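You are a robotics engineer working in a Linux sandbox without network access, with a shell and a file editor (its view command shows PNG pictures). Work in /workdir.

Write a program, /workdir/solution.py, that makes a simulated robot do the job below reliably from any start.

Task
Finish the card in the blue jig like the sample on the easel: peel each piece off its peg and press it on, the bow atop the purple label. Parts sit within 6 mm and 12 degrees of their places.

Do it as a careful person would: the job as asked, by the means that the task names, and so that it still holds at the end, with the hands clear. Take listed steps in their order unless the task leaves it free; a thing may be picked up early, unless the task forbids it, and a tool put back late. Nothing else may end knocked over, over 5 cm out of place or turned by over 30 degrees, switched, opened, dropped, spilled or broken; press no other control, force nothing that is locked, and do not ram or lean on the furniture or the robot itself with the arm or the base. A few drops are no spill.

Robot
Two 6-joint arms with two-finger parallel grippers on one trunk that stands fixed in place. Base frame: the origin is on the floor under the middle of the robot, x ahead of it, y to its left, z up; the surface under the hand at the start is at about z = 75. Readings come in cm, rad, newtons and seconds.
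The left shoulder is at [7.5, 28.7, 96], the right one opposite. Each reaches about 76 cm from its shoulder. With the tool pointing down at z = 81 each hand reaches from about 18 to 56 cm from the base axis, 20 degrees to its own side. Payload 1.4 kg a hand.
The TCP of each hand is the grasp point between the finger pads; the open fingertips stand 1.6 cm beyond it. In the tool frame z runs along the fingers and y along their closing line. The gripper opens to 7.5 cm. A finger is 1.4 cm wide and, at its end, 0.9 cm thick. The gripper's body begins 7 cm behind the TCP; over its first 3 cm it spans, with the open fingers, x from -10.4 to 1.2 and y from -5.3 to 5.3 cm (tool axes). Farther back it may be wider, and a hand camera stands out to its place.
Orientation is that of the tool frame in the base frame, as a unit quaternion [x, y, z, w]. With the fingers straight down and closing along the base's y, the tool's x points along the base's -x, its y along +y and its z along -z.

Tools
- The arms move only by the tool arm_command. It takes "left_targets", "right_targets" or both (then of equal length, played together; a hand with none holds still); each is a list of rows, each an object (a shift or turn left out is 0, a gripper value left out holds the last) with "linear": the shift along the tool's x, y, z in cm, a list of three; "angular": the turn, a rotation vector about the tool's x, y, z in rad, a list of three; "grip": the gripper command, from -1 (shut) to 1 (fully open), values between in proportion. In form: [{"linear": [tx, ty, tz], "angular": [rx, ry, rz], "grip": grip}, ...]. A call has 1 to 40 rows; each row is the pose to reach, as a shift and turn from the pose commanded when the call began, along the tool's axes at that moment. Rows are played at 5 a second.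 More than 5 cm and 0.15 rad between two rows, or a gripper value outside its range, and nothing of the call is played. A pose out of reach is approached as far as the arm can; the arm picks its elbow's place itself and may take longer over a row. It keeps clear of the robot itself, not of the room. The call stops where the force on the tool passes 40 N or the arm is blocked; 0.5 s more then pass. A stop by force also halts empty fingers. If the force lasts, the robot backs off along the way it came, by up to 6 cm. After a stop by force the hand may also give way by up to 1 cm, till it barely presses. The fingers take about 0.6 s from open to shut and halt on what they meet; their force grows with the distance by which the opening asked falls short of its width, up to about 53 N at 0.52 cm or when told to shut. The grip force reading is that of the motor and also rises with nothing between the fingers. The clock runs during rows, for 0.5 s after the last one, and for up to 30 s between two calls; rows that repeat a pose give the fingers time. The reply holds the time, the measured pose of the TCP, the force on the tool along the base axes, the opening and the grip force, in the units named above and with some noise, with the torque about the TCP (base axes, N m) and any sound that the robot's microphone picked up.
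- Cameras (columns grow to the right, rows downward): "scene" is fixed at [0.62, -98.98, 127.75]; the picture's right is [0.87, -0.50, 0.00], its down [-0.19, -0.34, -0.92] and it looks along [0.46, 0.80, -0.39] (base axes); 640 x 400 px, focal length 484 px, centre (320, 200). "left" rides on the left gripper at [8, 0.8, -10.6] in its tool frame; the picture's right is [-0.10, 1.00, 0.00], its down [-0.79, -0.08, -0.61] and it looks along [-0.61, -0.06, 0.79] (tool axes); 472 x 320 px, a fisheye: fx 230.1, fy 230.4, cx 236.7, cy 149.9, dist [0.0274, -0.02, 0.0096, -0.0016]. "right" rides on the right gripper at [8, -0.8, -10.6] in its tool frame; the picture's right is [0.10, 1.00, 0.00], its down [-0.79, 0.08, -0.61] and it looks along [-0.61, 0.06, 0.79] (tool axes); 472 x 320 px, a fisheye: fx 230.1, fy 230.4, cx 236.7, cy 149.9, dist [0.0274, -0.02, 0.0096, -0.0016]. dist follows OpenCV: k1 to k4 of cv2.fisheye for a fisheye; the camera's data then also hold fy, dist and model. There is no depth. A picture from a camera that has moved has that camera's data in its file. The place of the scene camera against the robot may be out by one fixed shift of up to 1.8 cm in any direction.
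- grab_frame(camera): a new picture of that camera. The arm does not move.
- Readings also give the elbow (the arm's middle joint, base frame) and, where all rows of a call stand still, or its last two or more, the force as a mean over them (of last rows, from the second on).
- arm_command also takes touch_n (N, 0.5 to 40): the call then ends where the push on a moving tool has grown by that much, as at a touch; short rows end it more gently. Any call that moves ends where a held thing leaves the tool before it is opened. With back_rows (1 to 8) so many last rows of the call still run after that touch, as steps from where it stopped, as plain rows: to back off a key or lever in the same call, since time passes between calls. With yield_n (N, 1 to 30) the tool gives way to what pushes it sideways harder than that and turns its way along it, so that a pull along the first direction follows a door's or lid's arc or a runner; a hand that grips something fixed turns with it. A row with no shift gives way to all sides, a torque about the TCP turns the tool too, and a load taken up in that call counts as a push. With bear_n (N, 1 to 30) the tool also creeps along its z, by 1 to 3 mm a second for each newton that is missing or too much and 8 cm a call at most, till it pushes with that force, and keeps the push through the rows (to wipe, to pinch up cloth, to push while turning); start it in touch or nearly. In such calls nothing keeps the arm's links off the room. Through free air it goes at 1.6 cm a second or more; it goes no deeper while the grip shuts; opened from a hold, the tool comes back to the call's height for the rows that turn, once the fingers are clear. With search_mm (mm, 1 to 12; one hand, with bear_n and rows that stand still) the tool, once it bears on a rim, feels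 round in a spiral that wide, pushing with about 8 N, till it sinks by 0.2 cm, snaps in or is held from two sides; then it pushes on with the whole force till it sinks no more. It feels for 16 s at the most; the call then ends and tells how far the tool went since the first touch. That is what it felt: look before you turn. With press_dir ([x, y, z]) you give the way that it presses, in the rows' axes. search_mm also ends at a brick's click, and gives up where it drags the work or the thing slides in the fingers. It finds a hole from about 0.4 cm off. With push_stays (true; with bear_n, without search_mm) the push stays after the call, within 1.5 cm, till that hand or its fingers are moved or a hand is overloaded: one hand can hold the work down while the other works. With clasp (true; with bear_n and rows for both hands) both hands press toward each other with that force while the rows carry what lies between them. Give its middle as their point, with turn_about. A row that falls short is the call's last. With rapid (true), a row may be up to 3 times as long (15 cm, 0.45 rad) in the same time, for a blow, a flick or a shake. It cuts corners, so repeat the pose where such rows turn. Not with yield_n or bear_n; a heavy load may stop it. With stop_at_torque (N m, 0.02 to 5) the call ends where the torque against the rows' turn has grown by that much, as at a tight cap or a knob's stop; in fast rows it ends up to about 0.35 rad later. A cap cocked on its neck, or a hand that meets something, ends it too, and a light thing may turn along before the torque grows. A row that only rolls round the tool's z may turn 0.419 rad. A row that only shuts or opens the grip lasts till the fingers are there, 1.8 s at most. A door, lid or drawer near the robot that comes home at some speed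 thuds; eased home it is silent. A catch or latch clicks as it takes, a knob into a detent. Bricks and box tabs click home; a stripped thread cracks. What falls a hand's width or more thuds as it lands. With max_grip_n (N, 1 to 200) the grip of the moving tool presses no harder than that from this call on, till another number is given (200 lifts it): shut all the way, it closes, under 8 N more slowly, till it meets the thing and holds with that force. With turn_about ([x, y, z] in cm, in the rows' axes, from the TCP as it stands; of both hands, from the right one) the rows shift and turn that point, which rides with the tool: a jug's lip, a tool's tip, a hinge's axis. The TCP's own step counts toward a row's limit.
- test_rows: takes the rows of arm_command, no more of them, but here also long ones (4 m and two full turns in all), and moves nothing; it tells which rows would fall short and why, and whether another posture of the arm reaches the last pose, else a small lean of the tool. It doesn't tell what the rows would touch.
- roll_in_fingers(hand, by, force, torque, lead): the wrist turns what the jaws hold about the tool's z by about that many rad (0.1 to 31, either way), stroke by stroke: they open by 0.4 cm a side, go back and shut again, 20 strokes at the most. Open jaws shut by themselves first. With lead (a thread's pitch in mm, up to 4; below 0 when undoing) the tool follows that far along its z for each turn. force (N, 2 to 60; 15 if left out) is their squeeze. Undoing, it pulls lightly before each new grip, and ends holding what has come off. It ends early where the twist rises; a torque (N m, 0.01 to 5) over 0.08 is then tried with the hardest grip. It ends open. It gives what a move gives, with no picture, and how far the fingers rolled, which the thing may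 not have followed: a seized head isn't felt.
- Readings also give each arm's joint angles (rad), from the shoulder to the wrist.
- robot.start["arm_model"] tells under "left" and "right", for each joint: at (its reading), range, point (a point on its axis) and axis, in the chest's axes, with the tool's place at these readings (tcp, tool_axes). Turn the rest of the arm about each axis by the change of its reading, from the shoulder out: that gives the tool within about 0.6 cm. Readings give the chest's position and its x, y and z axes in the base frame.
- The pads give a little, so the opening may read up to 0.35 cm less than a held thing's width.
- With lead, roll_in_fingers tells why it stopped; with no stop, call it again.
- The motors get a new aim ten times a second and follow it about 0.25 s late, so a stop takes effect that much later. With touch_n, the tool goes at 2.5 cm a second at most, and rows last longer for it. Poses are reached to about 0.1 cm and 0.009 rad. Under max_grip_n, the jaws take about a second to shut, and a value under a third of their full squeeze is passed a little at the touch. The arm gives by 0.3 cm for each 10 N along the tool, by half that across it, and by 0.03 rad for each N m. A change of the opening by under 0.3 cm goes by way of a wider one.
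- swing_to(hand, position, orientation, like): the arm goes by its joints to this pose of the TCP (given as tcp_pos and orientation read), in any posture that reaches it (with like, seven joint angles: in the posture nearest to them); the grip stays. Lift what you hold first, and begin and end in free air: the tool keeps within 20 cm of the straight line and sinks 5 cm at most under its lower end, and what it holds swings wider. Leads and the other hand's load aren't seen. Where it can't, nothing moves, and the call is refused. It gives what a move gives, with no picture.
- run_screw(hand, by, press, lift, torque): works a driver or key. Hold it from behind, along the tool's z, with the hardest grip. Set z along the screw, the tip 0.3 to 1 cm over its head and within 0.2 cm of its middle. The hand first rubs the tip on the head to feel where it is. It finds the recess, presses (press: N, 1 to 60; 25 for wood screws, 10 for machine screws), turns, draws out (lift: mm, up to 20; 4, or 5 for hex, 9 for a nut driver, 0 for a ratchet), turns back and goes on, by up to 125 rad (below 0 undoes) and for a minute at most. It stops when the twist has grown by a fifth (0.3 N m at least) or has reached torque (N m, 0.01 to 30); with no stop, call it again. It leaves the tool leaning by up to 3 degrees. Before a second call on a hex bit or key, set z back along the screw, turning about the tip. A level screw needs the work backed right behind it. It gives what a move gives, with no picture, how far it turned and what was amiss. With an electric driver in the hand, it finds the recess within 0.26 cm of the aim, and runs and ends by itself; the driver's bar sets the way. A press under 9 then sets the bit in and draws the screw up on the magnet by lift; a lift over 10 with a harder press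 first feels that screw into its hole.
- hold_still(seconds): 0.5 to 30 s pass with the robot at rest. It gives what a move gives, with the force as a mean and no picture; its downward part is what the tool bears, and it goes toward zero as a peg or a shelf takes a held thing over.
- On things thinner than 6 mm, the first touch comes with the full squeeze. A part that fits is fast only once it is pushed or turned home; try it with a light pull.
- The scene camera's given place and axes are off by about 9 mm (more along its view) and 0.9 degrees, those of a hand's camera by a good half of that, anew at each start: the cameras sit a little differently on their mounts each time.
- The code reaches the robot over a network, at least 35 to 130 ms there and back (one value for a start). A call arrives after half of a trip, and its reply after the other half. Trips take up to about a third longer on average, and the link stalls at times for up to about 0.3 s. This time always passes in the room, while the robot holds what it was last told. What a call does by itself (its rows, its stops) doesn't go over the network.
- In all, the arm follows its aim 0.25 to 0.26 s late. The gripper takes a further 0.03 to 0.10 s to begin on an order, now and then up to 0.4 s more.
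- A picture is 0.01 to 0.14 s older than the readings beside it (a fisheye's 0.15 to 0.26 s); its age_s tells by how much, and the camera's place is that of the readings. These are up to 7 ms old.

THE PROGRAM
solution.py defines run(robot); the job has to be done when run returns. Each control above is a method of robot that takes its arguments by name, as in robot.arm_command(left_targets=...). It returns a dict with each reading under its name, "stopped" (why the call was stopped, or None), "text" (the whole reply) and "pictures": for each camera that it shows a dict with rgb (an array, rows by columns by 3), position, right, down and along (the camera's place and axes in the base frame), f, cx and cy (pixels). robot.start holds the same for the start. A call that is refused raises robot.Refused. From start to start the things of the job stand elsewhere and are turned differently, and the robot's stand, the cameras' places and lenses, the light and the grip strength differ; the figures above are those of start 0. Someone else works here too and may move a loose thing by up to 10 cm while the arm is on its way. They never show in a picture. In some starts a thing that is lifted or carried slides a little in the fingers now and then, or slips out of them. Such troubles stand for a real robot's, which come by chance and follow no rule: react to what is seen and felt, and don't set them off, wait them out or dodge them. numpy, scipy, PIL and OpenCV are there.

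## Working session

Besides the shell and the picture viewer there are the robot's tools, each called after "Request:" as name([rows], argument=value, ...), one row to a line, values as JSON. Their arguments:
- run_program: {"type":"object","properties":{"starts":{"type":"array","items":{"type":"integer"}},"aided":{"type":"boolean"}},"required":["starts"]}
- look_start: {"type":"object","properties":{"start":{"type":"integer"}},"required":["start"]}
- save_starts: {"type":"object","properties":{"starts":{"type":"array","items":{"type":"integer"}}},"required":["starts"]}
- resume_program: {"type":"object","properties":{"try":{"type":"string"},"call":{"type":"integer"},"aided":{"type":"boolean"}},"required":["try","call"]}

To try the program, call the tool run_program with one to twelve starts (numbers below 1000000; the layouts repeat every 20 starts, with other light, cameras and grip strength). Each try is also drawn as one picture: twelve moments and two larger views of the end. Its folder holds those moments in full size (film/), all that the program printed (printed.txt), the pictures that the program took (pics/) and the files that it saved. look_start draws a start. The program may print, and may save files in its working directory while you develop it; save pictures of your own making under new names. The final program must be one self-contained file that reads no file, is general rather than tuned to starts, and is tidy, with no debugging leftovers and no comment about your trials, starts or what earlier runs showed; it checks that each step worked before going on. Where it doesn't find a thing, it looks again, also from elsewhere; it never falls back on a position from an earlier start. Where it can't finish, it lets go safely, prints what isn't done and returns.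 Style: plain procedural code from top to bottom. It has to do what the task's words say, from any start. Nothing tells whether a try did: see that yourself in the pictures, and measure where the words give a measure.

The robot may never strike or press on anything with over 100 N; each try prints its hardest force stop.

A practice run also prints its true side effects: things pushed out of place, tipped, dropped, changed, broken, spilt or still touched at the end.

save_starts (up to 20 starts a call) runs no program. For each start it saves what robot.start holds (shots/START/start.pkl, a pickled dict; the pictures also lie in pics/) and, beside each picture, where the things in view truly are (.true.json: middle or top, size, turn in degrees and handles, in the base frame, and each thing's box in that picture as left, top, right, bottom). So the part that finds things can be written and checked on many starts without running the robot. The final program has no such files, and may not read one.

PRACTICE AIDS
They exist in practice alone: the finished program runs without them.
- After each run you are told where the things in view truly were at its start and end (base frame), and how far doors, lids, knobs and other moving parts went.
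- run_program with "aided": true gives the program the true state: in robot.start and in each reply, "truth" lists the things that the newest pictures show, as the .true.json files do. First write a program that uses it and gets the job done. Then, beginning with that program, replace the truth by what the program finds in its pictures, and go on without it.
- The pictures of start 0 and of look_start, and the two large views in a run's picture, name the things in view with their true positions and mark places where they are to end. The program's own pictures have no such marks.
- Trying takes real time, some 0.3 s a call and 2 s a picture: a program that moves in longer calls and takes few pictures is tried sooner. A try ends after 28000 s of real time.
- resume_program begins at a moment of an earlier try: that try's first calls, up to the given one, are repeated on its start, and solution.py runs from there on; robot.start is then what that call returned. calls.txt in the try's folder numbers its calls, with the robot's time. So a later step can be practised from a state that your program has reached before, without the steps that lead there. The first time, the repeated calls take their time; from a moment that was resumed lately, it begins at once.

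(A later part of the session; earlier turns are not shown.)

Request:
run_program(starts=[410,411,412,413,414,415,416,417,418,419])

```text
start 410: the program ran to its end; ended at 912 s after 427 calls; force stops 0; side effects: none; picture: runs/075_start410/film.png
truly, at the start (base frame, cm): moon sticker middle [38.5, 10.4, 76.0], turned -3.0 degrees; round label sticker middle [21.7, 2.6, 75.2], turned -123.0 degrees; pumpkin sticker middle [30.7, -14.1, 75.8], turned -136.0 degrees; bat sticker middle [38.6, -19.7, 75.2], turned -89.0 degrees; banner sticker middle [42.9, -1.3, 75.2], turned -150.0 degrees; ribbon bow middle [40.3, -7.6, 75.8], turned 131.0 degrees; bare black card middle [31.5, 16.0, 75.7], turned -90.0 degrees; glue stick cap middle [50.0, 14.5, 82.8], turned 90.0 degrees; sample easel middle [40.5, 32.8, 82.5], turned -109.0 degrees; glue stick middle [50.0, 14.5, 79.0], turned 90.0 degrees; punch lever middle [57.8, -3.5, 80.4], turned to -0.0 degrees (shut 0.0, open 17.0); circle punch middle [58.0, -3.5, 77.3], turned 90.0 degrees; purple card strip middle [62.0, 5.5, 75.0], turned 93.0 degrees; tablet middle [61.5, -32.4, 75.8], turned 90.0 degrees; burnisher middle [68.0, -17.1, 75.2], turned 90.0 degrees; button dish middle [70.5, -6.0, 76.2], turned 90.0 degrees
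truly, at the end (base frame, cm): moon sticker middle [34.8, 15.9, 76.0], turned 37.0 degrees; round label sticker middle [34.5, 15.5, 76.4], turned -89.0 degrees; pumpkin sticker middle [28.3, 18.7, 76.0], turned -90.0 degrees; bat sticker middle [29.6, 13.9, 76.0], turned -90.0 degrees; banner sticker middle [26.6, 14.1, 76.0], turned -91.0 degrees; ribbon bow middle [35.3, 15.4, 77.0], turned -89.0 degrees; sample easel middle [40.5, 32.8, 82.5], turned -109.0 degrees; bare black card middle [31.5, 16.0, 75.7], turned -90.0 degrees; glue stick cap middle [50.0, 14.5, 82.8], turned 90.0 degrees; glue stick middle [50.0, 14.5, 79.0], turned 90.0 degrees; tablet middle [61.5, -32.4, 75.8], turned 90.0 degrees; bare acrylic block middle [64.9, -52.1, 75.9], turned 130.0 degrees
truly, parts that move: punch lever turns from 0 (shut) to 17 (open) degrees: -0 at the start, -0 to -0 on the way, -0 at the end; press crank turns from 0 (shut) to 1440 (open) degrees: 0 at the start, 0 to 0 on the way, 0 at the end; steel roller turns from -10 (shut) to 1100 (open) degrees: 0 at the start, 0 to 0 on the way, 0 at the end; tablet power key slides from 0 (shut) to 2 (open) mm: -0 at the start, -0 to -0 on the way, -0 at the end
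All six pieces are pressed on in their places.

start 411: the program ran to its end; ended at 1032 s after 484 calls; force stops 0; side effects: none; picture: runs/075_start411/film.png
truly, at the start (base frame, cm): moon sticker middle [47.8, 6.4, 75.9], turned 150.0 degrees; round label sticker middle [46.9, -13.5, 75.8], turned 41.0 degrees; pumpkin sticker middle [56.0, -18.1, 75.2], turned 6.0 degrees; bat sticker middle [58.6, -8.7, 75.2], turned -28.0 degrees; banner sticker middle [36.5, -10.2, 75.2], turned 58.0 degrees; ribbon bow middle [46.0, -4.6, 76.0], turned 177.0 degrees; bare black card middle [46.5, 16.0, 75.7], turned -90.0 degrees; glue stick cap middle [65.0, 14.5, 82.8], turned 90.0 degrees; sample easel middle [53.8, 35.9, 82.5], turned -73.0 degrees; glue stick middle [65.0, 14.5, 79.0], turned 90.0 degrees
truly, at the end (base frame, cm): moon sticker middle [49.6, 15.9, 76.0], turned 72.0 degrees; round label sticker middle [49.2, 15.4, 76.4], turned -89.0 degrees; pumpkin sticker middle [43.7, 18.7, 76.0], turned -90.0 degrees; bat sticker middle [44.2, 14.0, 76.0], turned -92.0 degrees; banner sticker middle [41.4, 13.9, 76.0], turned -91.0 degrees; ribbon bow middle [50.1, 15.4, 77.0], turned -90.0 degrees; sample easel middle [53.8, 35.9, 82.5], turned -73.0 degrees; bare black card middle [46.5, 16.1, 75.7], turned -90.0 degrees; glue stick cap middle [65.0, 14.5, 82.8], turned 90.0 degrees
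truly, parts that move: punch lever turns from 0 (shut) to 17 (open) degrees: -0 at the start, -0 to -0 on the way, -0 at the end; press crank turns from 0 (shut) to 1440 (open) degrees: 0 at the start, 0 to 0 on the way, 0 at the end; steel roller turns from -10 (shut) to 1100 (open) degrees: 0 at the start, 0 to 0 on the way, 0 at the end; tablet power key slides from 0 (shut) to 2 (open) mm: -0 at the start, -0 to -0 on the way, -0 at the end
All six pieces are pressed on in their places.

start 412: the program ran to its end; ended at 996 s after 459 calls; force stops 0; side effects: none; picture: runs/075_start412/film.png
truly, at the start (base frame, cm): moon sticker middle [33.1, 2.1, 75.7], turned 14.0 degrees; round label sticker middle [52.7, 2.6, 75.2], turned 123.0 degrees; pumpkin sticker middle [41.4, -19.8, 75.2], turned -177.0 degrees; bat sticker middle [52.7, -4.3, 75.2], turned 135.0 degrees; banner sticker middle [38.6, 8.6, 75.8], turned 19.0 degrees; ribbon bow middle [40.2, -4.1, 76.0], turned -90.0 degrees; bare black card middle [41.5, 16.0, 75.7], turned -90.0 degrees; sample easel middle [51.1, 32.8, 82.5], turned -124.0 degrees; glue stick cap middle [60.0, 14.5, 82.8], turned 90.0 degrees; glue stick middle [60.0, 14.5, 79.0], turned 90.0 degrees; punch lever middle [67.8, -3.5, 80.4], turned to -0.0 degrees (shut 0.0, open 17.0); circle punch middle [68.0, -3.5, 77.3], turned 90.0 degrees
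truly, at the end (base frame, cm): moon sticker middle [44.6, 15.9, 76.0], turned -67.0 degrees; round label sticker middle [44.4, 15.5, 76.4], turned -91.0 degrees; pumpkin sticker middle [38.3, 18.6, 76.0], turned -90.0 degrees; bat sticker middle [39.6, 14.0, 76.0], turned -90.0 degrees; banner sticker middle [36.7, 14.0, 76.0], turned -91.0 degrees; ribbon bow middle [45.1, 15.7, 77.0], turned -93.0 degrees; sample easel middle [51.1, 32.8, 82.5], turned -124.0 degrees; bare black card middle [41.5, 16.0, 75.7], turned -90.0 degrees; glue stick cap middle [60.0, 14.5, 82.8], turned 90.0 degrees; glue stick middle [60.0, 14.5, 79.0], turned 90.0 degrees
truly, parts that move: punch lever turns from 0 (shut) to 17 (open) degrees: -0 at the start, -0 to -0 on the way, -0 at the end; press crank turns from 0 (shut) to 1440 (open) degrees: 0 at the start, 0 to 0 on the way, 0 at the end; steel roller turns from -10 (shut) to 1100 (open) degrees: 0 at the start, 0 to 0 on the way, 0 at the end; tablet power key slides from 0 (shut) to 2 (open) mm: -0 at the start, -0 to -0 on the way, -0 at the end
All six pieces are pressed on in their places.

start 413: the program ran to its end; ended at 1046 s after 485 calls; force stops 0; side effects: none; picture: runs/075_start413/film.png
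truly, at the start (base frame, cm): moon sticker middle [33.9, 2.3, 75.9], turned 69.0 degrees; round label sticker middle [41.6, -22.2, 75.6], turned 143.0 degrees; pumpkin sticker middle [49.6, -16.5, 75.2], turned -118.0 degrees; bat sticker middle [46.0, 4.8, 75.8], turned -14.0 degrees; banner sticker middle [27.4, -22.7, 75.2], turned 91.0 degrees; ribbon bow middle [46.5, -4.5, 75.4], turned 92.0 degrees; bare black card middle [36.5, 11.0, 75.7], turned -90.0 degrees; glue stick cap middle [55.0, 9.5, 82.8], turned 90.0 degrees; sample easel middle [44.4, 28.2, 82.5], turned -98.0 degrees; glue stick middle [55.0, 9.5, 79.0], turned 90.0 degrees; punch lever middle [62.8, -8.5, 80.4], turned to -0.0 degrees (shut 0.0, open 17.0); circle punch middle [63.0, -8.5, 77.3], turned 90.0 degrees
truly, at the end (base frame, cm): moon sticker middle [39.6, 11.0, 76.0], turned 148.0 degrees; round label sticker middle [39.2, 10.5, 76.4], turned -88.0 degrees; pumpkin sticker middle [33.4, 13.7, 76.0], turned -91.0 degrees; bat sticker middle [34.3, 9.0, 76.0], turned -97.0 degrees; banner sticker middle [31.6, 9.1, 76.0], turned -91.0 degrees; ribbon bow middle [40.2, 10.4, 77.0], turned -90.0 degrees; sample easel middle [44.4, 28.2, 82.5], turned -98.0 degrees; bare black card middle [36.5, 11.0, 75.7], turned -90.0 degrees; glue stick cap middle [55.0, 9.5, 82.8], turned 90.0 degrees; tablet power key middle [63.0, -23.7, 75.8], slid to -0.0 (shut 0.0, open 0.2); glue stick middle [55.0, 9.5, 79.0], turned 90.0 degrees; tablet middle [66.5, -37.4, 75.8], turned 90.0 degrees
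truly, parts that move: punch lever turns from 0 (shut) to 17 (open) degrees: -0 at the start, -0 to -0 on the way, -0 at the end; press crank turns from 0 (shut) to 1440 (open) degrees: 0 at the start, 0 to 0 on the way, 0 at the end; steel roller turns from -10 (shut) to 1100 (open) degrees: 0 at the start, 0 to 0 on the way, 0 at the end; tablet power key slides from 0 (shut) to 2 (open) mm: -0 at the start, -0 to -0 on the way, -0 at the end
All six pieces are pressed on in their places.

start 414: the program ran to its end; ended at 1386 s after 542 calls; force stops 0; side effects: none; picture: runs/075_start414/film.png
truly, at the start (base frame, cm): moon sticker middle [43.6, 0.6, 75.2], turned -123.0 degrees; round label sticker middle [27.8, 0.0, 75.8], turned -150.0 degrees; pumpkin sticker middle [22.2, -15.5, 75.6], turned 36.0 degrees; bat sticker middle [42.0, -16.6, 75.2], turned -78.0 degrees; banner sticker middle [26.5, -7.4, 75.8], turned -170.0 degrees; ribbon bow middle [34.4, -4.8, 76.0], turned -17.0 degrees; bare black card middle [31.5, 11.0, 75.7], turned -90.0 degrees; glue stick cap middle [50.0, 9.5, 82.8], turned 90.0 degrees; sample easel middle [40.2, 26.3, 82.5], turned -111.0 degrees; glue stick middle [50.0, 9.5, 79.0], turned 90.0 degrees; punch lever middle [57.8, -8.5, 80.4], turned to -0.0 degrees (shut 0.0, open 17.0); circle punch middle [58.0, -8.5, 77.3], turned 90.0 degrees; purple card strip middle [62.0, 0.5, 75.0], turned 93.0 degrees
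truly, at the end (base frame, cm): moon sticker middle [34.7, 10.9, 76.0], turned -123.0 degrees; round label sticker middle [34.5, 10.7, 76.4], turned -90.0 degrees; bat sticker middle [29.5, 9.0, 76.0], turned -91.0 degrees; banner sticker middle [26.5, 9.0, 76.0], turned -90.0 degrees; ribbon bow middle [35.0, 10.5, 77.0], turned -87.0 degrees; sample easel middle [40.2, 26.3, 82.5], turned -111.0 degrees; bare black card middle [31.5, 11.0, 75.7], turned -90.0 degrees; glue stick cap middle [50.0, 9.5, 82.8], turned 90.0 degrees; tablet middle [61.5, -37.4, 75.8], turned 90.0 degrees; glue stick middle [50.0, 9.5, 79.0], turned 90.0 degrees; punch lever middle [57.8, -8.5, 80.4], turned to -0.0 degrees (shut 0.0, open 17.0); circle punch middle [58.0, -8.5, 77.3], turned 90.0 degrees; bare acrylic block middle [64.9, -57.1, 75.9], turned 130.0 degrees
truly, parts that move: punch lever turns from 0 (shut) to 17 (open) degrees: -0 at the start, -0 to -0 on the way, -0 at the end; steel roller turns from -10 (shut) to 1100 (open) degrees: 0 at the start, 0 to 0 on the way, 0 at the end; press crank turns from 0 (shut) to 1440 (open) degrees: 0 at the start, 0 to 0 on the way, 0 at the end; tablet power key slides from 0 (shut) to 2 (open) mm: -0 at the start, -0 to -0 on the way, -0 at the end
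Not done: pumpkin

start 415: the program ran to its end; ended at 1433 s after 680 calls; force stops 0; side effects: none; picture: runs/075_start415/film.png
truly, at the start (base frame, cm): moon sticker middle [58.7, -14.1, 75.2], turned 18.0 degrees; round label sticker middle [58.9, -6.5, 75.2], turned 114.0 degrees; pumpkin sticker middle [47.8, -19.9, 75.2], turned 90.0 degrees; bat sticker middle [37.8, 7.2, 75.2], turned 0.0 degrees; banner sticker middle [37.1, -17.3, 75.5], turned -114.0 degrees; ribbon bow middle [36.9, -6.2, 75.4], turned 131.0 degrees; bare black card middle [46.5, 16.0, 75.7], turned -90.0 degrees; sample easel middle [51.8, 32.2, 82.5], turned -83.0 degrees; glue stick cap middle [65.0, 14.5, 82.8], turned 90.0 degrees; glue stick middle [65.0, 14.5, 79.0], turned 90.0 degrees
truly, at the end (base frame, cm): moon sticker middle [49.8, 16.0, 76.0], turned 99.0 degrees; round label sticker middle [49.3, 15.6, 76.4], turned -88.0 degrees; pumpkin sticker middle [43.3, 18.7, 76.0], turned -90.0 degrees; bat sticker middle [44.4, 14.1, 76.0], turned -91.0 degrees; banner sticker middle [41.8, 13.9, 76.0], turned -89.0 degrees; ribbon bow middle [50.3, 15.4, 77.0], turned -91.0 degrees; sample easel middle [51.8, 32.2, 82.5], turned -83.0 degrees; bare black card middle [46.5, 16.0, 75.7], turned -90.0 degrees; glue stick cap middle [65.0, 14.5, 82.8], turned 90.0 degrees
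truly, parts that move: punch lever turns from 0 (shut) to 17 (open) degrees: -0 at the start, -0 to -0 on the way, -0 at the end; press crank turns from 0 (shut) to 1440 (open) degrees: 0 at the start, 0 to 0 on the way, 0 at the end; steel roller turns from -10 (shut) to 1100 (open) degrees: 0 at the start, 0 to 0 on the way, 0 at the end; tablet power key slides from 0 (shut) to 2 (open) mm: -0 at the start, -0 to -0 on the way, -0 at the end
All six pieces are pressed on in their places.

start 416: the program ran to its end; ended at 1412 s after 618 calls; force stops 0; side effects: none; picture: runs/075_start416/film.png
truly, at the start (base frame, cm): moon sticker middle [60.3, -7.5, 75.2], turned 83.0 degrees; round label sticker middle [42.5, 4.8, 75.8], turned -137.0 degrees; pumpkin sticker middle [53.1, 11.3, 76.0], turned -9.0 degrees; bat sticker middle [38.3, -19.8, 75.2], turned -6.0 degrees; banner sticker middle [53.8, -16.1, 75.8], turned -167.0 degrees; ribbon bow middle [35.6, -6.7, 75.4], turned 70.0 degrees; bare black card middle [46.5, 16.0, 75.7], turned -90.0 degrees; sample easel middle [44.6, 35.7, 82.5], turned -105.0 degrees; glue stick cap middle [65.0, 14.5, 82.8], turned 90.0 degrees
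truly, at the end (base frame, cm): moon sticker middle [49.6, 15.8, 76.0], turned 93.0 degrees; round label sticker middle [49.4, 15.6, 76.4], turned -88.0 degrees; pumpkin sticker middle [43.4, 18.7, 76.0], turned -91.0 degrees; bat sticker middle [44.5, 14.0, 76.0], turned -89.0 degrees; banner sticker middle [41.7, 14.0, 76.0], turned -90.0 degrees; ribbon bow middle [50.2, 15.4, 77.0], turned -89.0 degrees; sample easel middle [44.6, 35.7, 82.5], turned -105.0 degrees; bare black card middle [46.5, 16.1, 75.7], turned -90.0 degrees; glue stick cap middle [65.0, 14.5, 82.8], turned 90.0 degrees
truly, parts that move: punch lever turns from 0 (shut) to 17 (open) degrees: -0 at the start, -0 to -0 on the way, -0 at the end; press crank turns from 0 (shut) to 1440 (open) degrees: 0 at the start, 0 to 0 on the way, 0 at the end; tablet power key slides from 0 (shut) to 2 (open) mm: -0 at the start, -0 to -0 on the way, -0 at the end; steel roller turns from -10 (shut) to 1100 (open) degrees: 0 at the start, 0 to 0 on the way, 0 at the end
All six pieces are pressed on in their places.

start 417: the program ran to its end; ended at 2576 s after 989 calls; force stops 0; side effects: none; picture: runs/075_start417/film.png
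truly, at the start (base frame, cm): moon sticker middle [38.8, -12.0, 75.2], turned 23.0 degrees; round label sticker middle [17.4, -16.8, 75.6], turned -122.0 degrees; pumpkin sticker middle [24.3, 2.5, 75.6], turned -121.0 degrees; bat sticker middle [38.0, -3.4, 75.2], turned 40.0 degrees; banner sticker middle [36.0, -24.4, 75.2], turned -93.0 degrees; ribbon bow middle [16.1, -5.8, 75.4], turned 131.0 degrees; bare black card middle [26.5, 11.0, 75.7], turned -90.0 degrees; glue stick cap middle [45.0, 9.5, 82.8], turned 90.0 degrees; glue stick middle [45.0, 9.5, 79.0], turned 90.0 degrees; sample easel middle [24.9, 25.8, 82.5], turned -86.0 degrees; punch lever middle [52.8, -8.5, 80.4], turned to -0.0 degrees (shut 0.0, open 17.0); tablet middle [56.5, -37.4, 75.8], turned 90.0 degrees; circle punch middle [53.0, -8.5, 77.3], turned 90.0 degrees; purple card strip middle [57.0, 0.5, 75.0], turned 93.0 degrees; burnisher middle [63.0, -22.1, 75.2], turned 90.0 degrees; pick-up tool middle [68.5, -20.6, 75.9], turned -13.0 degrees
truly, at the end (base frame, cm): moon sticker middle [29.4, 10.8, 76.0], turned -179.0 degrees; round label sticker middle [29.4, 10.4, 76.4], turned -89.0 degrees; pumpkin sticker middle [23.4, 13.7, 76.0], turned -90.0 degrees; bat sticker middle [24.3, 9.1, 76.0], turned -89.0 degrees; banner sticker middle [21.8, 9.1, 76.0], turned -89.0 degrees; sample easel middle [24.9, 25.8, 82.5], turned -86.0 degrees; tablet middle [56.5, -37.4, 75.8], turned 90.0 degrees; glue stick cap middle [45.0, 9.5, 82.8], turned 90.0 degrees; bare black card middle [26.5, 11.1, 75.7], turned -90.0 degrees; glue stick middle [45.0, 9.5, 79.0], turned 90.0 degrees; punch lever middle [52.8, -8.5, 80.4], turned to -0.0 degrees (shut 0.0, open 17.0); press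 crank middle [71.0, 30.9, 88.2], turned to 0.0 degrees (shut 0.0, open 1440.0); bare acrylic block middle [59.9, -57.1, 75.9], turned 130.0 degrees; circle punch middle [53.0, -8.5, 77.3], turned 90.0 degrees; burnisher middle [63.0, -22.1, 75.2], turned 90.0 degrees
truly, parts that move: punch lever turns from 0 (shut) to 17 (open) degrees: -0 at the start, -0 to -0 on the way, -0 at the end; steel roller turns from -10 (shut) to 1100 (open) degrees: 0 at the start, 0 to 0 on the way, 0 at the end; press crank turns from 0 (shut) to 1440 (open) degrees: 0 at the start, 0 to 0 on the way, 0 at the end; tablet power key slides from 0 (shut) to 2 (open) mm: -0 at the start, -0 to -0 on the way, -0 at the end
Not done: bow

start 418: the program ran to its end; ended at 1125 s after 530 calls; force stops 0; side effects: none; picture: runs/075_start418/film.png
truly, at the start (base frame, cm): moon sticker middle [48.4, -14.2, 75.2], turned 10.0 degrees; round label sticker middle [28.2, -17.4, 75.6], turned -51.0 degrees; pumpkin sticker middle [30.6, 10.3, 76.0], turned 29.0 degrees; bat sticker middle [46.9, 4.8, 75.2], turned -85.0 degrees; banner sticker middle [37.3, -19.4, 75.2], turned 0.0 degrees; ribbon bow middle [26.0, -7.9, 75.4], turned 134.0 degrees; bare black card middle [36.5, 16.0, 75.7], turned -90.0 degrees; glue stick cap middle [55.0, 14.5, 82.8], turned 90.0 degrees; sample easel middle [38.8, 32.8, 82.5], turned -91.0 degrees; glue stick middle [55.0, 14.5, 79.0], turned 90.0 degrees; punch lever middle [62.8, -3.5, 80.4], turned to -0.0 degrees (shut 0.0, open 17.0); circle punch middle [63.0, -3.5, 77.3], turned 90.0 degrees; purple card strip middle [67.0, 5.5, 75.0], turned 93.0 degrees
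truly, at the end (base frame, cm): moon sticker middle [39.8, 15.7, 76.0], turned 50.0 degrees; round label sticker middle [39.5, 15.5, 76.4], turned -83.0 degrees; pumpkin sticker middle [33.3, 18.8, 76.0], turned -90.0 degrees; bat sticker middle [34.6, 14.0, 76.0], turned -90.0 degrees; banner sticker middle [31.5, 14.0, 76.0], turned -90.0 degrees; ribbon bow middle [40.1, 15.5, 77.0], turned -89.0 degrees; sample easel middle [38.8, 32.8, 82.5], turned -91.0 degrees; bare black card middle [36.5, 16.0, 75.7], turned -90.0 degrees; glue stick cap middle [55.0, 14.5, 82.8], turned 90.0 degrees; glue stick middle [55.0, 14.5, 79.0], turned 90.0 degrees; tablet middle [66.5, -32.4, 75.8], turned 90.0 degrees
truly, parts that move: punch lever turns from 0 (shut) to 17 (open) degrees: -0 at the start, -0 to -0 on the way, -0 at the end; press crank turns from 0 (shut) to 1440 (open) degrees: 0 at the start, 0 to 0 on the way, 0 at the end; steel roller turns from -10 (shut) to 1100 (open) degrees: 0 at the start, 0 to 0 on the way, 0 at the end; tablet power key slides from 0 (shut) to 2 (open) mm: -0 at the start, -0 to -0 on the way, -0 at the end
All six pieces are pressed on in their places.

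start 419: the program ran to its end; ended at 1169 s after 527 calls; force stops 0; side effects: none; picture: runs/075_start419/film.png
truly, at the start (base frame, cm): moon sticker middle [23.6, 5.7, 76.0], turned 154.0 degrees; round label sticker middle [17.2, -23.2, 75.2], turned -118.0 degrees; pumpkin sticker middle [39.7, -16.6, 75.2], turned -171.0 degrees; bat sticker middle [17.0, -11.9, 75.6], turned -177.0 degrees; banner sticker middle [34.8, -10.7, 75.7], turned -99.0 degrees; ribbon bow middle [35.2, 3.7, 76.0], turned -62.0 degrees; glue stick cap middle [45.0, 9.5, 82.8], turned 90.0 degrees; bare black card middle [26.5, 11.0, 75.7], turned -90.0 degrees; glue stick middle [45.0, 9.5, 79.0], turned 90.0 degrees; sample easel middle [36.8, 26.9, 82.5], turned -93.0 degrees; punch lever middle [52.8, -8.5, 80.4], turned to -0.0 degrees (shut 0.0, open 17.0); circle punch middle [53.0, -8.5, 77.3], turned 90.0 degrees; purple card strip middle [57.0, 0.5, 75.0], turned 93.0 degrees; burnisher middle [63.0, -22.0, 75.2], turned 90.0 degrees; button dish middle [65.5, -11.0, 76.2], turned 90.0 degrees; tablet middle [56.5, -37.4, 75.8], turned 90.0 degrees
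truly, at the end (base frame, cm): moon sticker middle [29.6, 10.9, 76.0], turned 174.0 degrees; round label sticker middle [29.3, 10.6, 76.4], turned -90.0 degrees; pumpkin sticker middle [23.5, 13.7, 76.0], turned -90.0 degrees; bat sticker middle [24.5, 9.0, 76.0], turned -90.0 degrees; banner sticker middle [21.7, 9.0, 76.0], turned -91.0 degrees; ribbon bow middle [30.2, 10.4, 77.0], turned -89.0 degrees; sample easel middle [36.8, 26.9, 82.5], turned -93.0 degrees; tablet middle [56.5, -37.4, 75.8], turned 90.0 degrees; tablet power key middle [53.0, -23.7, 75.8], slid to -0.0 (shut 0.0, open 0.2); glue stick cap middle [45.0, 9.5, 82.8], turned 90.0 degrees; bare black card middle [26.4, 11.1, 75.7], turned -90.0 degrees; glue stick middle [45.0, 9.5, 79.0], turned 90.0 degrees; punch lever middle [52.8, -8.5, 80.4], turned to -0.0 degrees (shut 0.0, open 17.0); press crank middle [71.0, 30.9, 88.2], turned to 0.0 degrees (shut 0.0, open 1440.0); bare acrylic block middle [59.9, -57.1, 75.9], turned 130.0 degrees; circle punch middle [53.0, -8.5, 77.3], turned 90.0 degrees
truly, parts that move: punch lever turns from 0 (shut) to 17 (open) degrees: -0 at the start, -0 to -0 on the way, -0 at the end; steel roller turns from -10 (shut) to 1100 (open) degrees: 0 at the start, 0 to 0 on the way, 0 at the end; press crank turns from 0 (shut) to 1440 (open) degrees: 0 at the start, 0 to 0 on the way, 0 at the end; tablet power key slides from 0 (shut) to 2 (open) mm: -0 at the start, -0 to -0 on the way, -0 at the end
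All six pieces are pressed on in their places.
```

View /workdir/runs/075_start414/film.png

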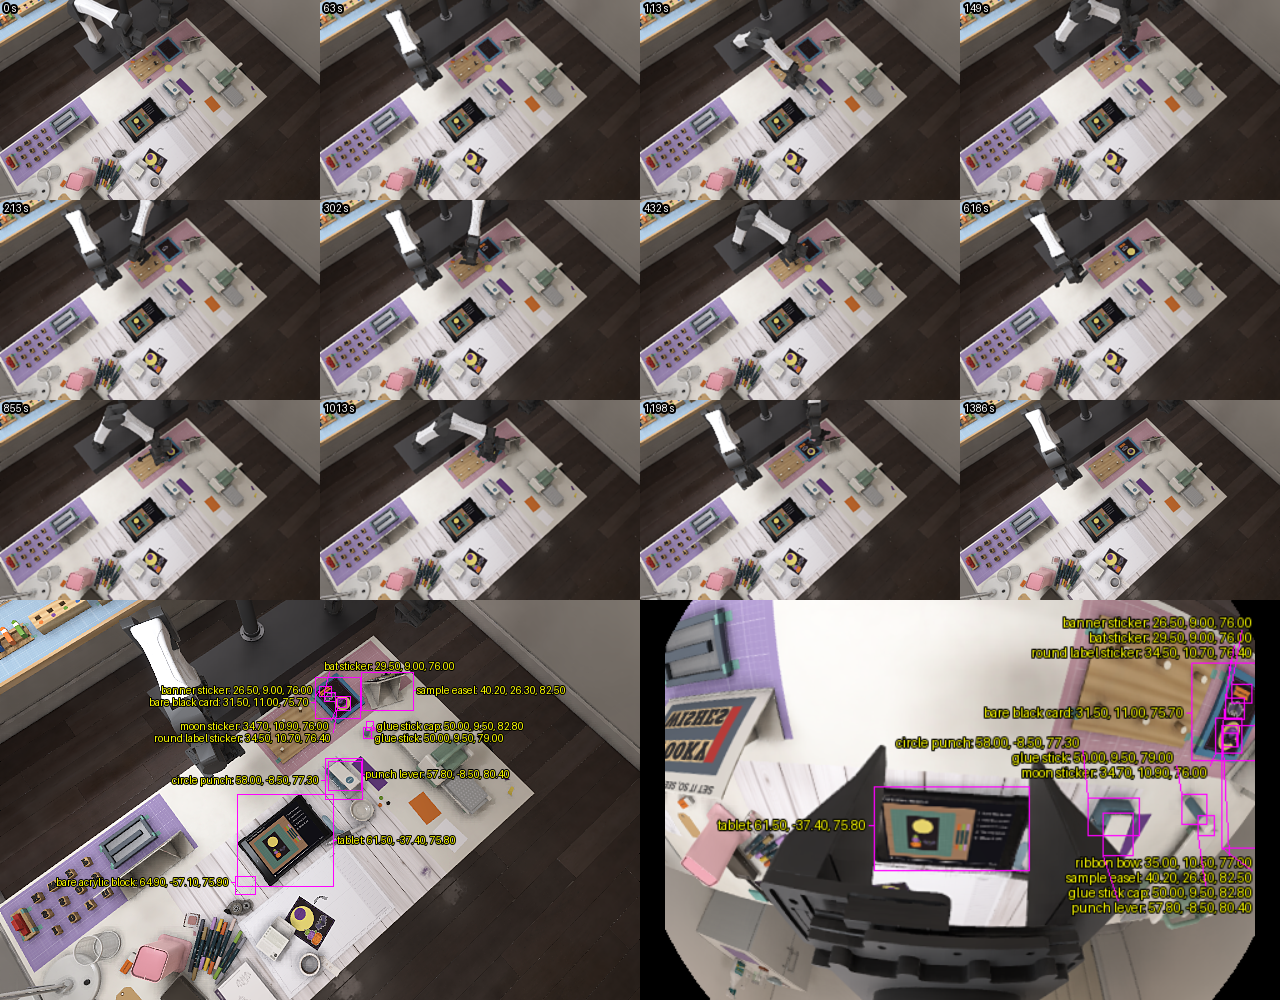

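View /workdir/runs/075_start417/film.png

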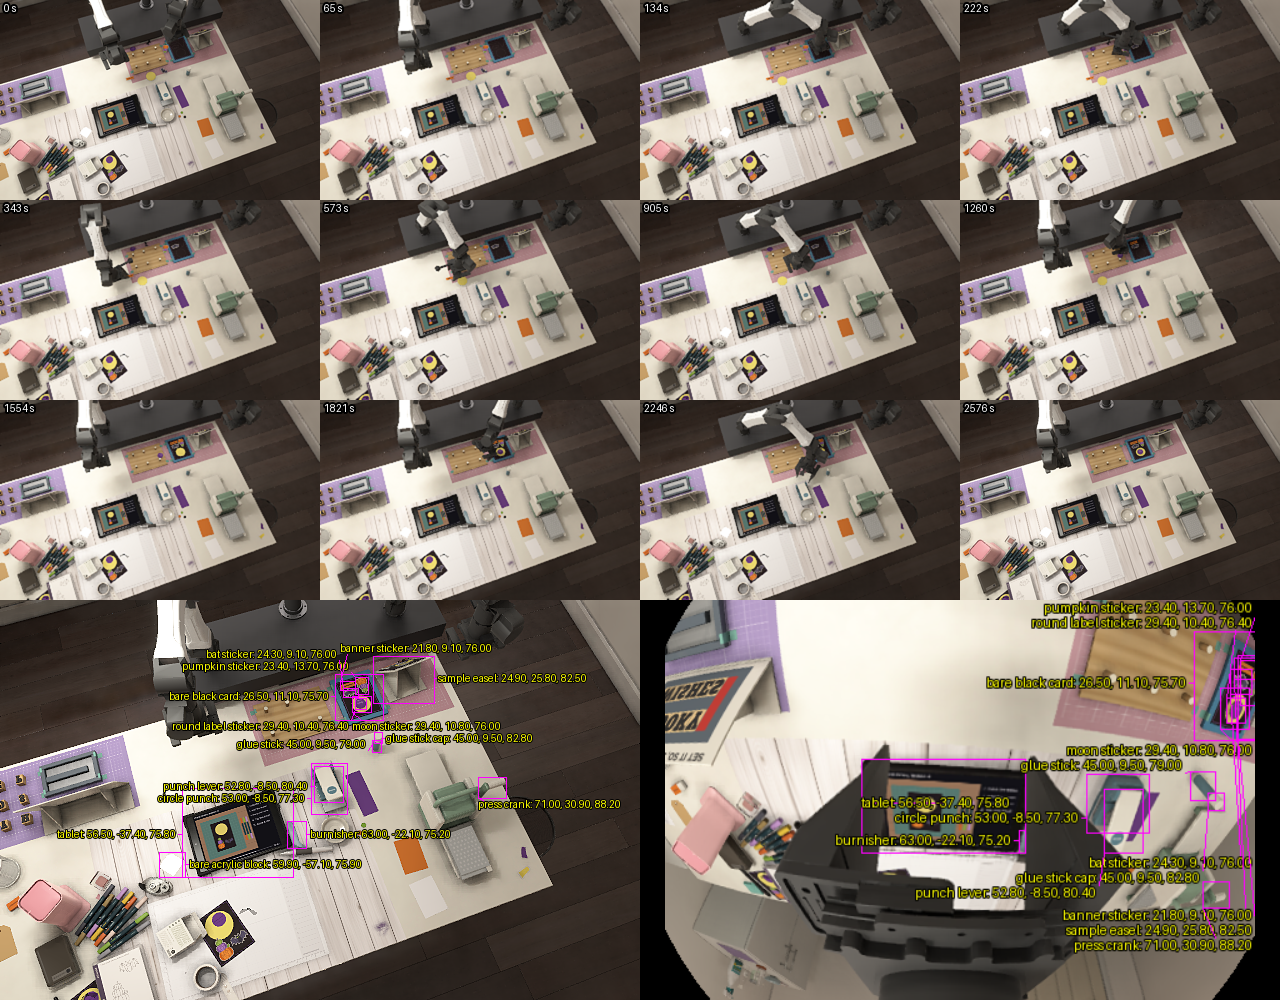

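```bash
cd /workdir; ls runs/075_start414 runs/075_start417; ls runs/075_start414/pics | wc -l; ls runs/075_start417/pics | wc -l; cat /tmp/pm.py; head -5 runs/075_start414/calls.txt; nproc; wc -l src/*
```

```text
runs/075_start414:
calls.txt
film
film.png
pics
printed.txt
solution.py

runs/075_start417:
calls.txt
film
film.png
pics
printed.txt
solution.py
270
484
import sys,glob,cv2,numpy as np
r=sys.argv[1]; sc=float(sys.argv[2]); cols=int(sys.argv[3]); out=[]
fs=sorted(f for f in glob.glob(f'/workdir/runs/{r}/pics/*.png') if 'scene' not in f)
for a in sys.argv[4:]:
    lo,hi=(list(map(int,a.split('-')))*2)[:2] if '-' in a else (int(a),int(a))
    for f in fs:
        n=int(f.split('/')[-1][:3])
        if lo<=n<=hi:
            im=cv2.resize(cv2.imread(f),None,fx=sc,fy=sc,interpolation=cv2.INTER_AREA); cv2.putText(im,str(n)+f.split('_')[-1][0],(3,14),0,0.5,(0,0,255),2); out.append(im)
while len(out)%cols: out.append(0*out[0])
cv2.imwrite('/tmp/v.png',np.vstack([np.hstack(out[i:i+cols]) for i in range(0,len(out),cols)]))
1 1.9 s arm_command
2 3.0 s hold_still
3 3.1 s grab_frame
4 4.9 s arm_command
5 6.0 s hold_still
2
   87 src/00_head.py
   84 src/10_geometry.py
  177 src/20_arm.py
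  227 src/30_camera.py
  126 src/40_map.py
  239 src/45_pieces.py
  118 src/50_survey.py
  137 src/60_find.py
  165 src/70_plan.py
  380 src/80_act.py
   35 src/bond.py
    5 src/bowonly.py
    6 src/collect.py
   15 src/deep.py
    1 src/dev.py
    5 src/flipfirst.py
   82 src/logbot.py
   21 src/probe.py
   25 src/tilt.py
   20 src/tipexp.py
 1955 total
```

```bash
cd /workdir; ls runs/075_start414/pics | grep png | tr '\n' ' '; echo; ls runs/075_start417/pics | grep png | tr '\n' ' '; python /tmp/pm.py 075_start414 0.5 7 0-48
```

```text
000_left.png 000_right.png 000_scene.png 003_left.png 007_left.png 010_right.png 014_right.png 019_left.png 023_left.png 027_left.png 032_right.png 036_right.png 040_right.png 045_right.png 049_right.png 061_right.png 065_right.png 068_right.png 079_right.png 083_right.png 087_right.png 100_right.png 104_right.png 110_left.png 114_left.png 127_left.png 131_left.png 134_left.png 145_left.png 149_left.png 152_left.png 165_left.png 170_right.png 176_left.png 179_left.png 194_left.png 199_right.png 202_right.png 205_right.png 209_right.png 212_right.png 215_right.png 219_right.png 222_right.png 225_right.png 229_right.png 232_right.png 235_right.png 239_right.png 242_right.png 245_right.png 251_right.png 254_right.png 261_right.png 264_right.png 268_right.png 277_right.png 280_right.png 284_right.png 287_right.png 290_right.png 293_right.png 296_right.png 300_right.png 303_right.png 306_right.png 310_left.png 315_right.png 318_right.png 321_right.png 324_right.png 335_right.png 338_right.png 344_left.png 347_left.png 358_left.png 361_left.png 364_left.png 374_left.png 377_left.png 380_left.png 392_left.png 395_left.png 402_right.png 405_right.png 415_right.png 419_right.png 422_right.png 436_right.png 439_right.png 442_right.png 453_right.png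 456_right.png 460_right.png 463_right.png 467_right.png 470_right.png 473_right.png 476_right.png 480_right.png 483_right.png 486_right.png 489_right.png 492_right.png 495_right.png 500_right.png 503_right.png 506_right.png 509_right.png 512_right.png 515_right.png 519_right.png 522_right.png 525_right.png 528_right.png 531_right.png 534_right.png 539_left.png 543_right.png 546_right.png 549_right.png 552_right.png 555_right.png 559_right.png 562_right.png 565_right.png 568_right.png 571_right.png 574_right.png 577_right.png 582_left.png 585_left.png 589_right.png 592_right.png 595_right.png 
000_left.png 000_right.png 000_scene.png 003_left.png 007_left.png 010_right.png 014_right.png 019_left.png 023_left.png 027_left.png 032_right.png 036_right.png 040_right.png 046_right.png 050_right.png 061_right.png 065_right.png 068_right.png 078_right.png 082_right.png 085_right.png 089_right.png 1001_right.png 1004_right.png 1007_right.png 1010_right.png 1014_left.png 1018_right.png 1022_right.png 1025_right.png 1029_left.png 1032_left.png 1035_left.png 1038_left.png 1041_left.png 1044_left.png 1047_left.png 106_right.png 111_left.png 116_right.png 119_right.png 125_right.png 128_right.png 137_right.png 140_right.png 143_right.png 155_right.png 158_right.png 169_left.png 172_left.png 178_right.png 181_right.png 193_left.png 196_left.png 200_left.png 204_left.png 207_left.png 212_right.png 215_right.png 218_right.png 223_right.png 226_right.png 234_right.png 237_right.png 240_right.png 251_right.png 255_left.png 259_left.png 262_left.png 267_right.png 270_right.png 279_right.png 282_right.png 285_right.png 294_right.png 298_left.png 301_left.png 305_left.png 309_left.png 312_left.png 321_left.png 324_left.png 327_left.png 339_left.png 342_left.png 352_left.png 357_right.png 360_right.png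 363_right.png 368_right.png 371_right.png 381_right.png 384_right.png 387_right.png 399_right.png 402_right.png 412_right.png 415_right.png 420_right.png 423_right.png 431_right.png 434_right.png 437_right.png 447_right.png 451_right.png 454_right.png 457_right.png 460_right.png 466_left.png 469_left.png 478_left.png 481_left.png 484_left.png 494_left.png 497_left.png 500_left.png 511_left.png 514_left.png 517_left.png 520_left.png 523_left.png 527_left.png 531_left.png 538_left.png 541_left.png 544_left.png 552_left.png 555_left.png 559_left.png 562_left.png 573_left.png 576_left.png 579_left.png 587_left.png 590_left.png 593_left.png 605_right.png 608_right.png 612_right.png 615_right.png 623_right.png 627_right.png 630_right.png 644_right.png 647_right.png 650_right.png 661_right.png 664_right.png 667_right.png 670_right.png 676_left.png 679_left.png 689_left.png 692_left.png 695_left.png 703_left.png 706_left.png 709_left.png 721_left.png 724_left.png 727_left.png 730_left.png 733_left.png 736_left.png 739_left.png 742_left.png 746_right.png 749_right.png 752_right.png 756_right.png 759_right.png 763_right.png 767_left.png 770_left.png 773_left.png 776_left.png 779_left.png 782_left.png 785_left.png 789_left.png 793_right.png 796_right.png 800_left.png 803_left.png 806_left.png 810_right.png 813_right.png 816_right.png 819_right.png 824_right.png 827_right.png 830_right.png 833_right.png 836_right.png 839_right.png 842_right.png 847_left.png 850_left.png 853_left.png 857_left.png 861_left.png 864_left.png 868_right.png 872_left.png 875_left.png 878_left.png 881_left.png 884_left.png 887_left.png 891_right.png 894_right.png 898_right.png 902_left.png 905_left.png 908_left.png 911_left.png 914_left.png 917_left.png 920_left.png 923_left.png 926_left.png 929_left.png 932_left.png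 935_left.png 940_right.png 944_right.png 948_right.png 951_right.png 954_right.png 957_right.png 960_right.png 963_right.png 966_right.png 969_right.png 973_right.png 976_right.png 979_right.png 983_right.png 987_right.png 991_left.png 995_right.png 998_right.png 
```

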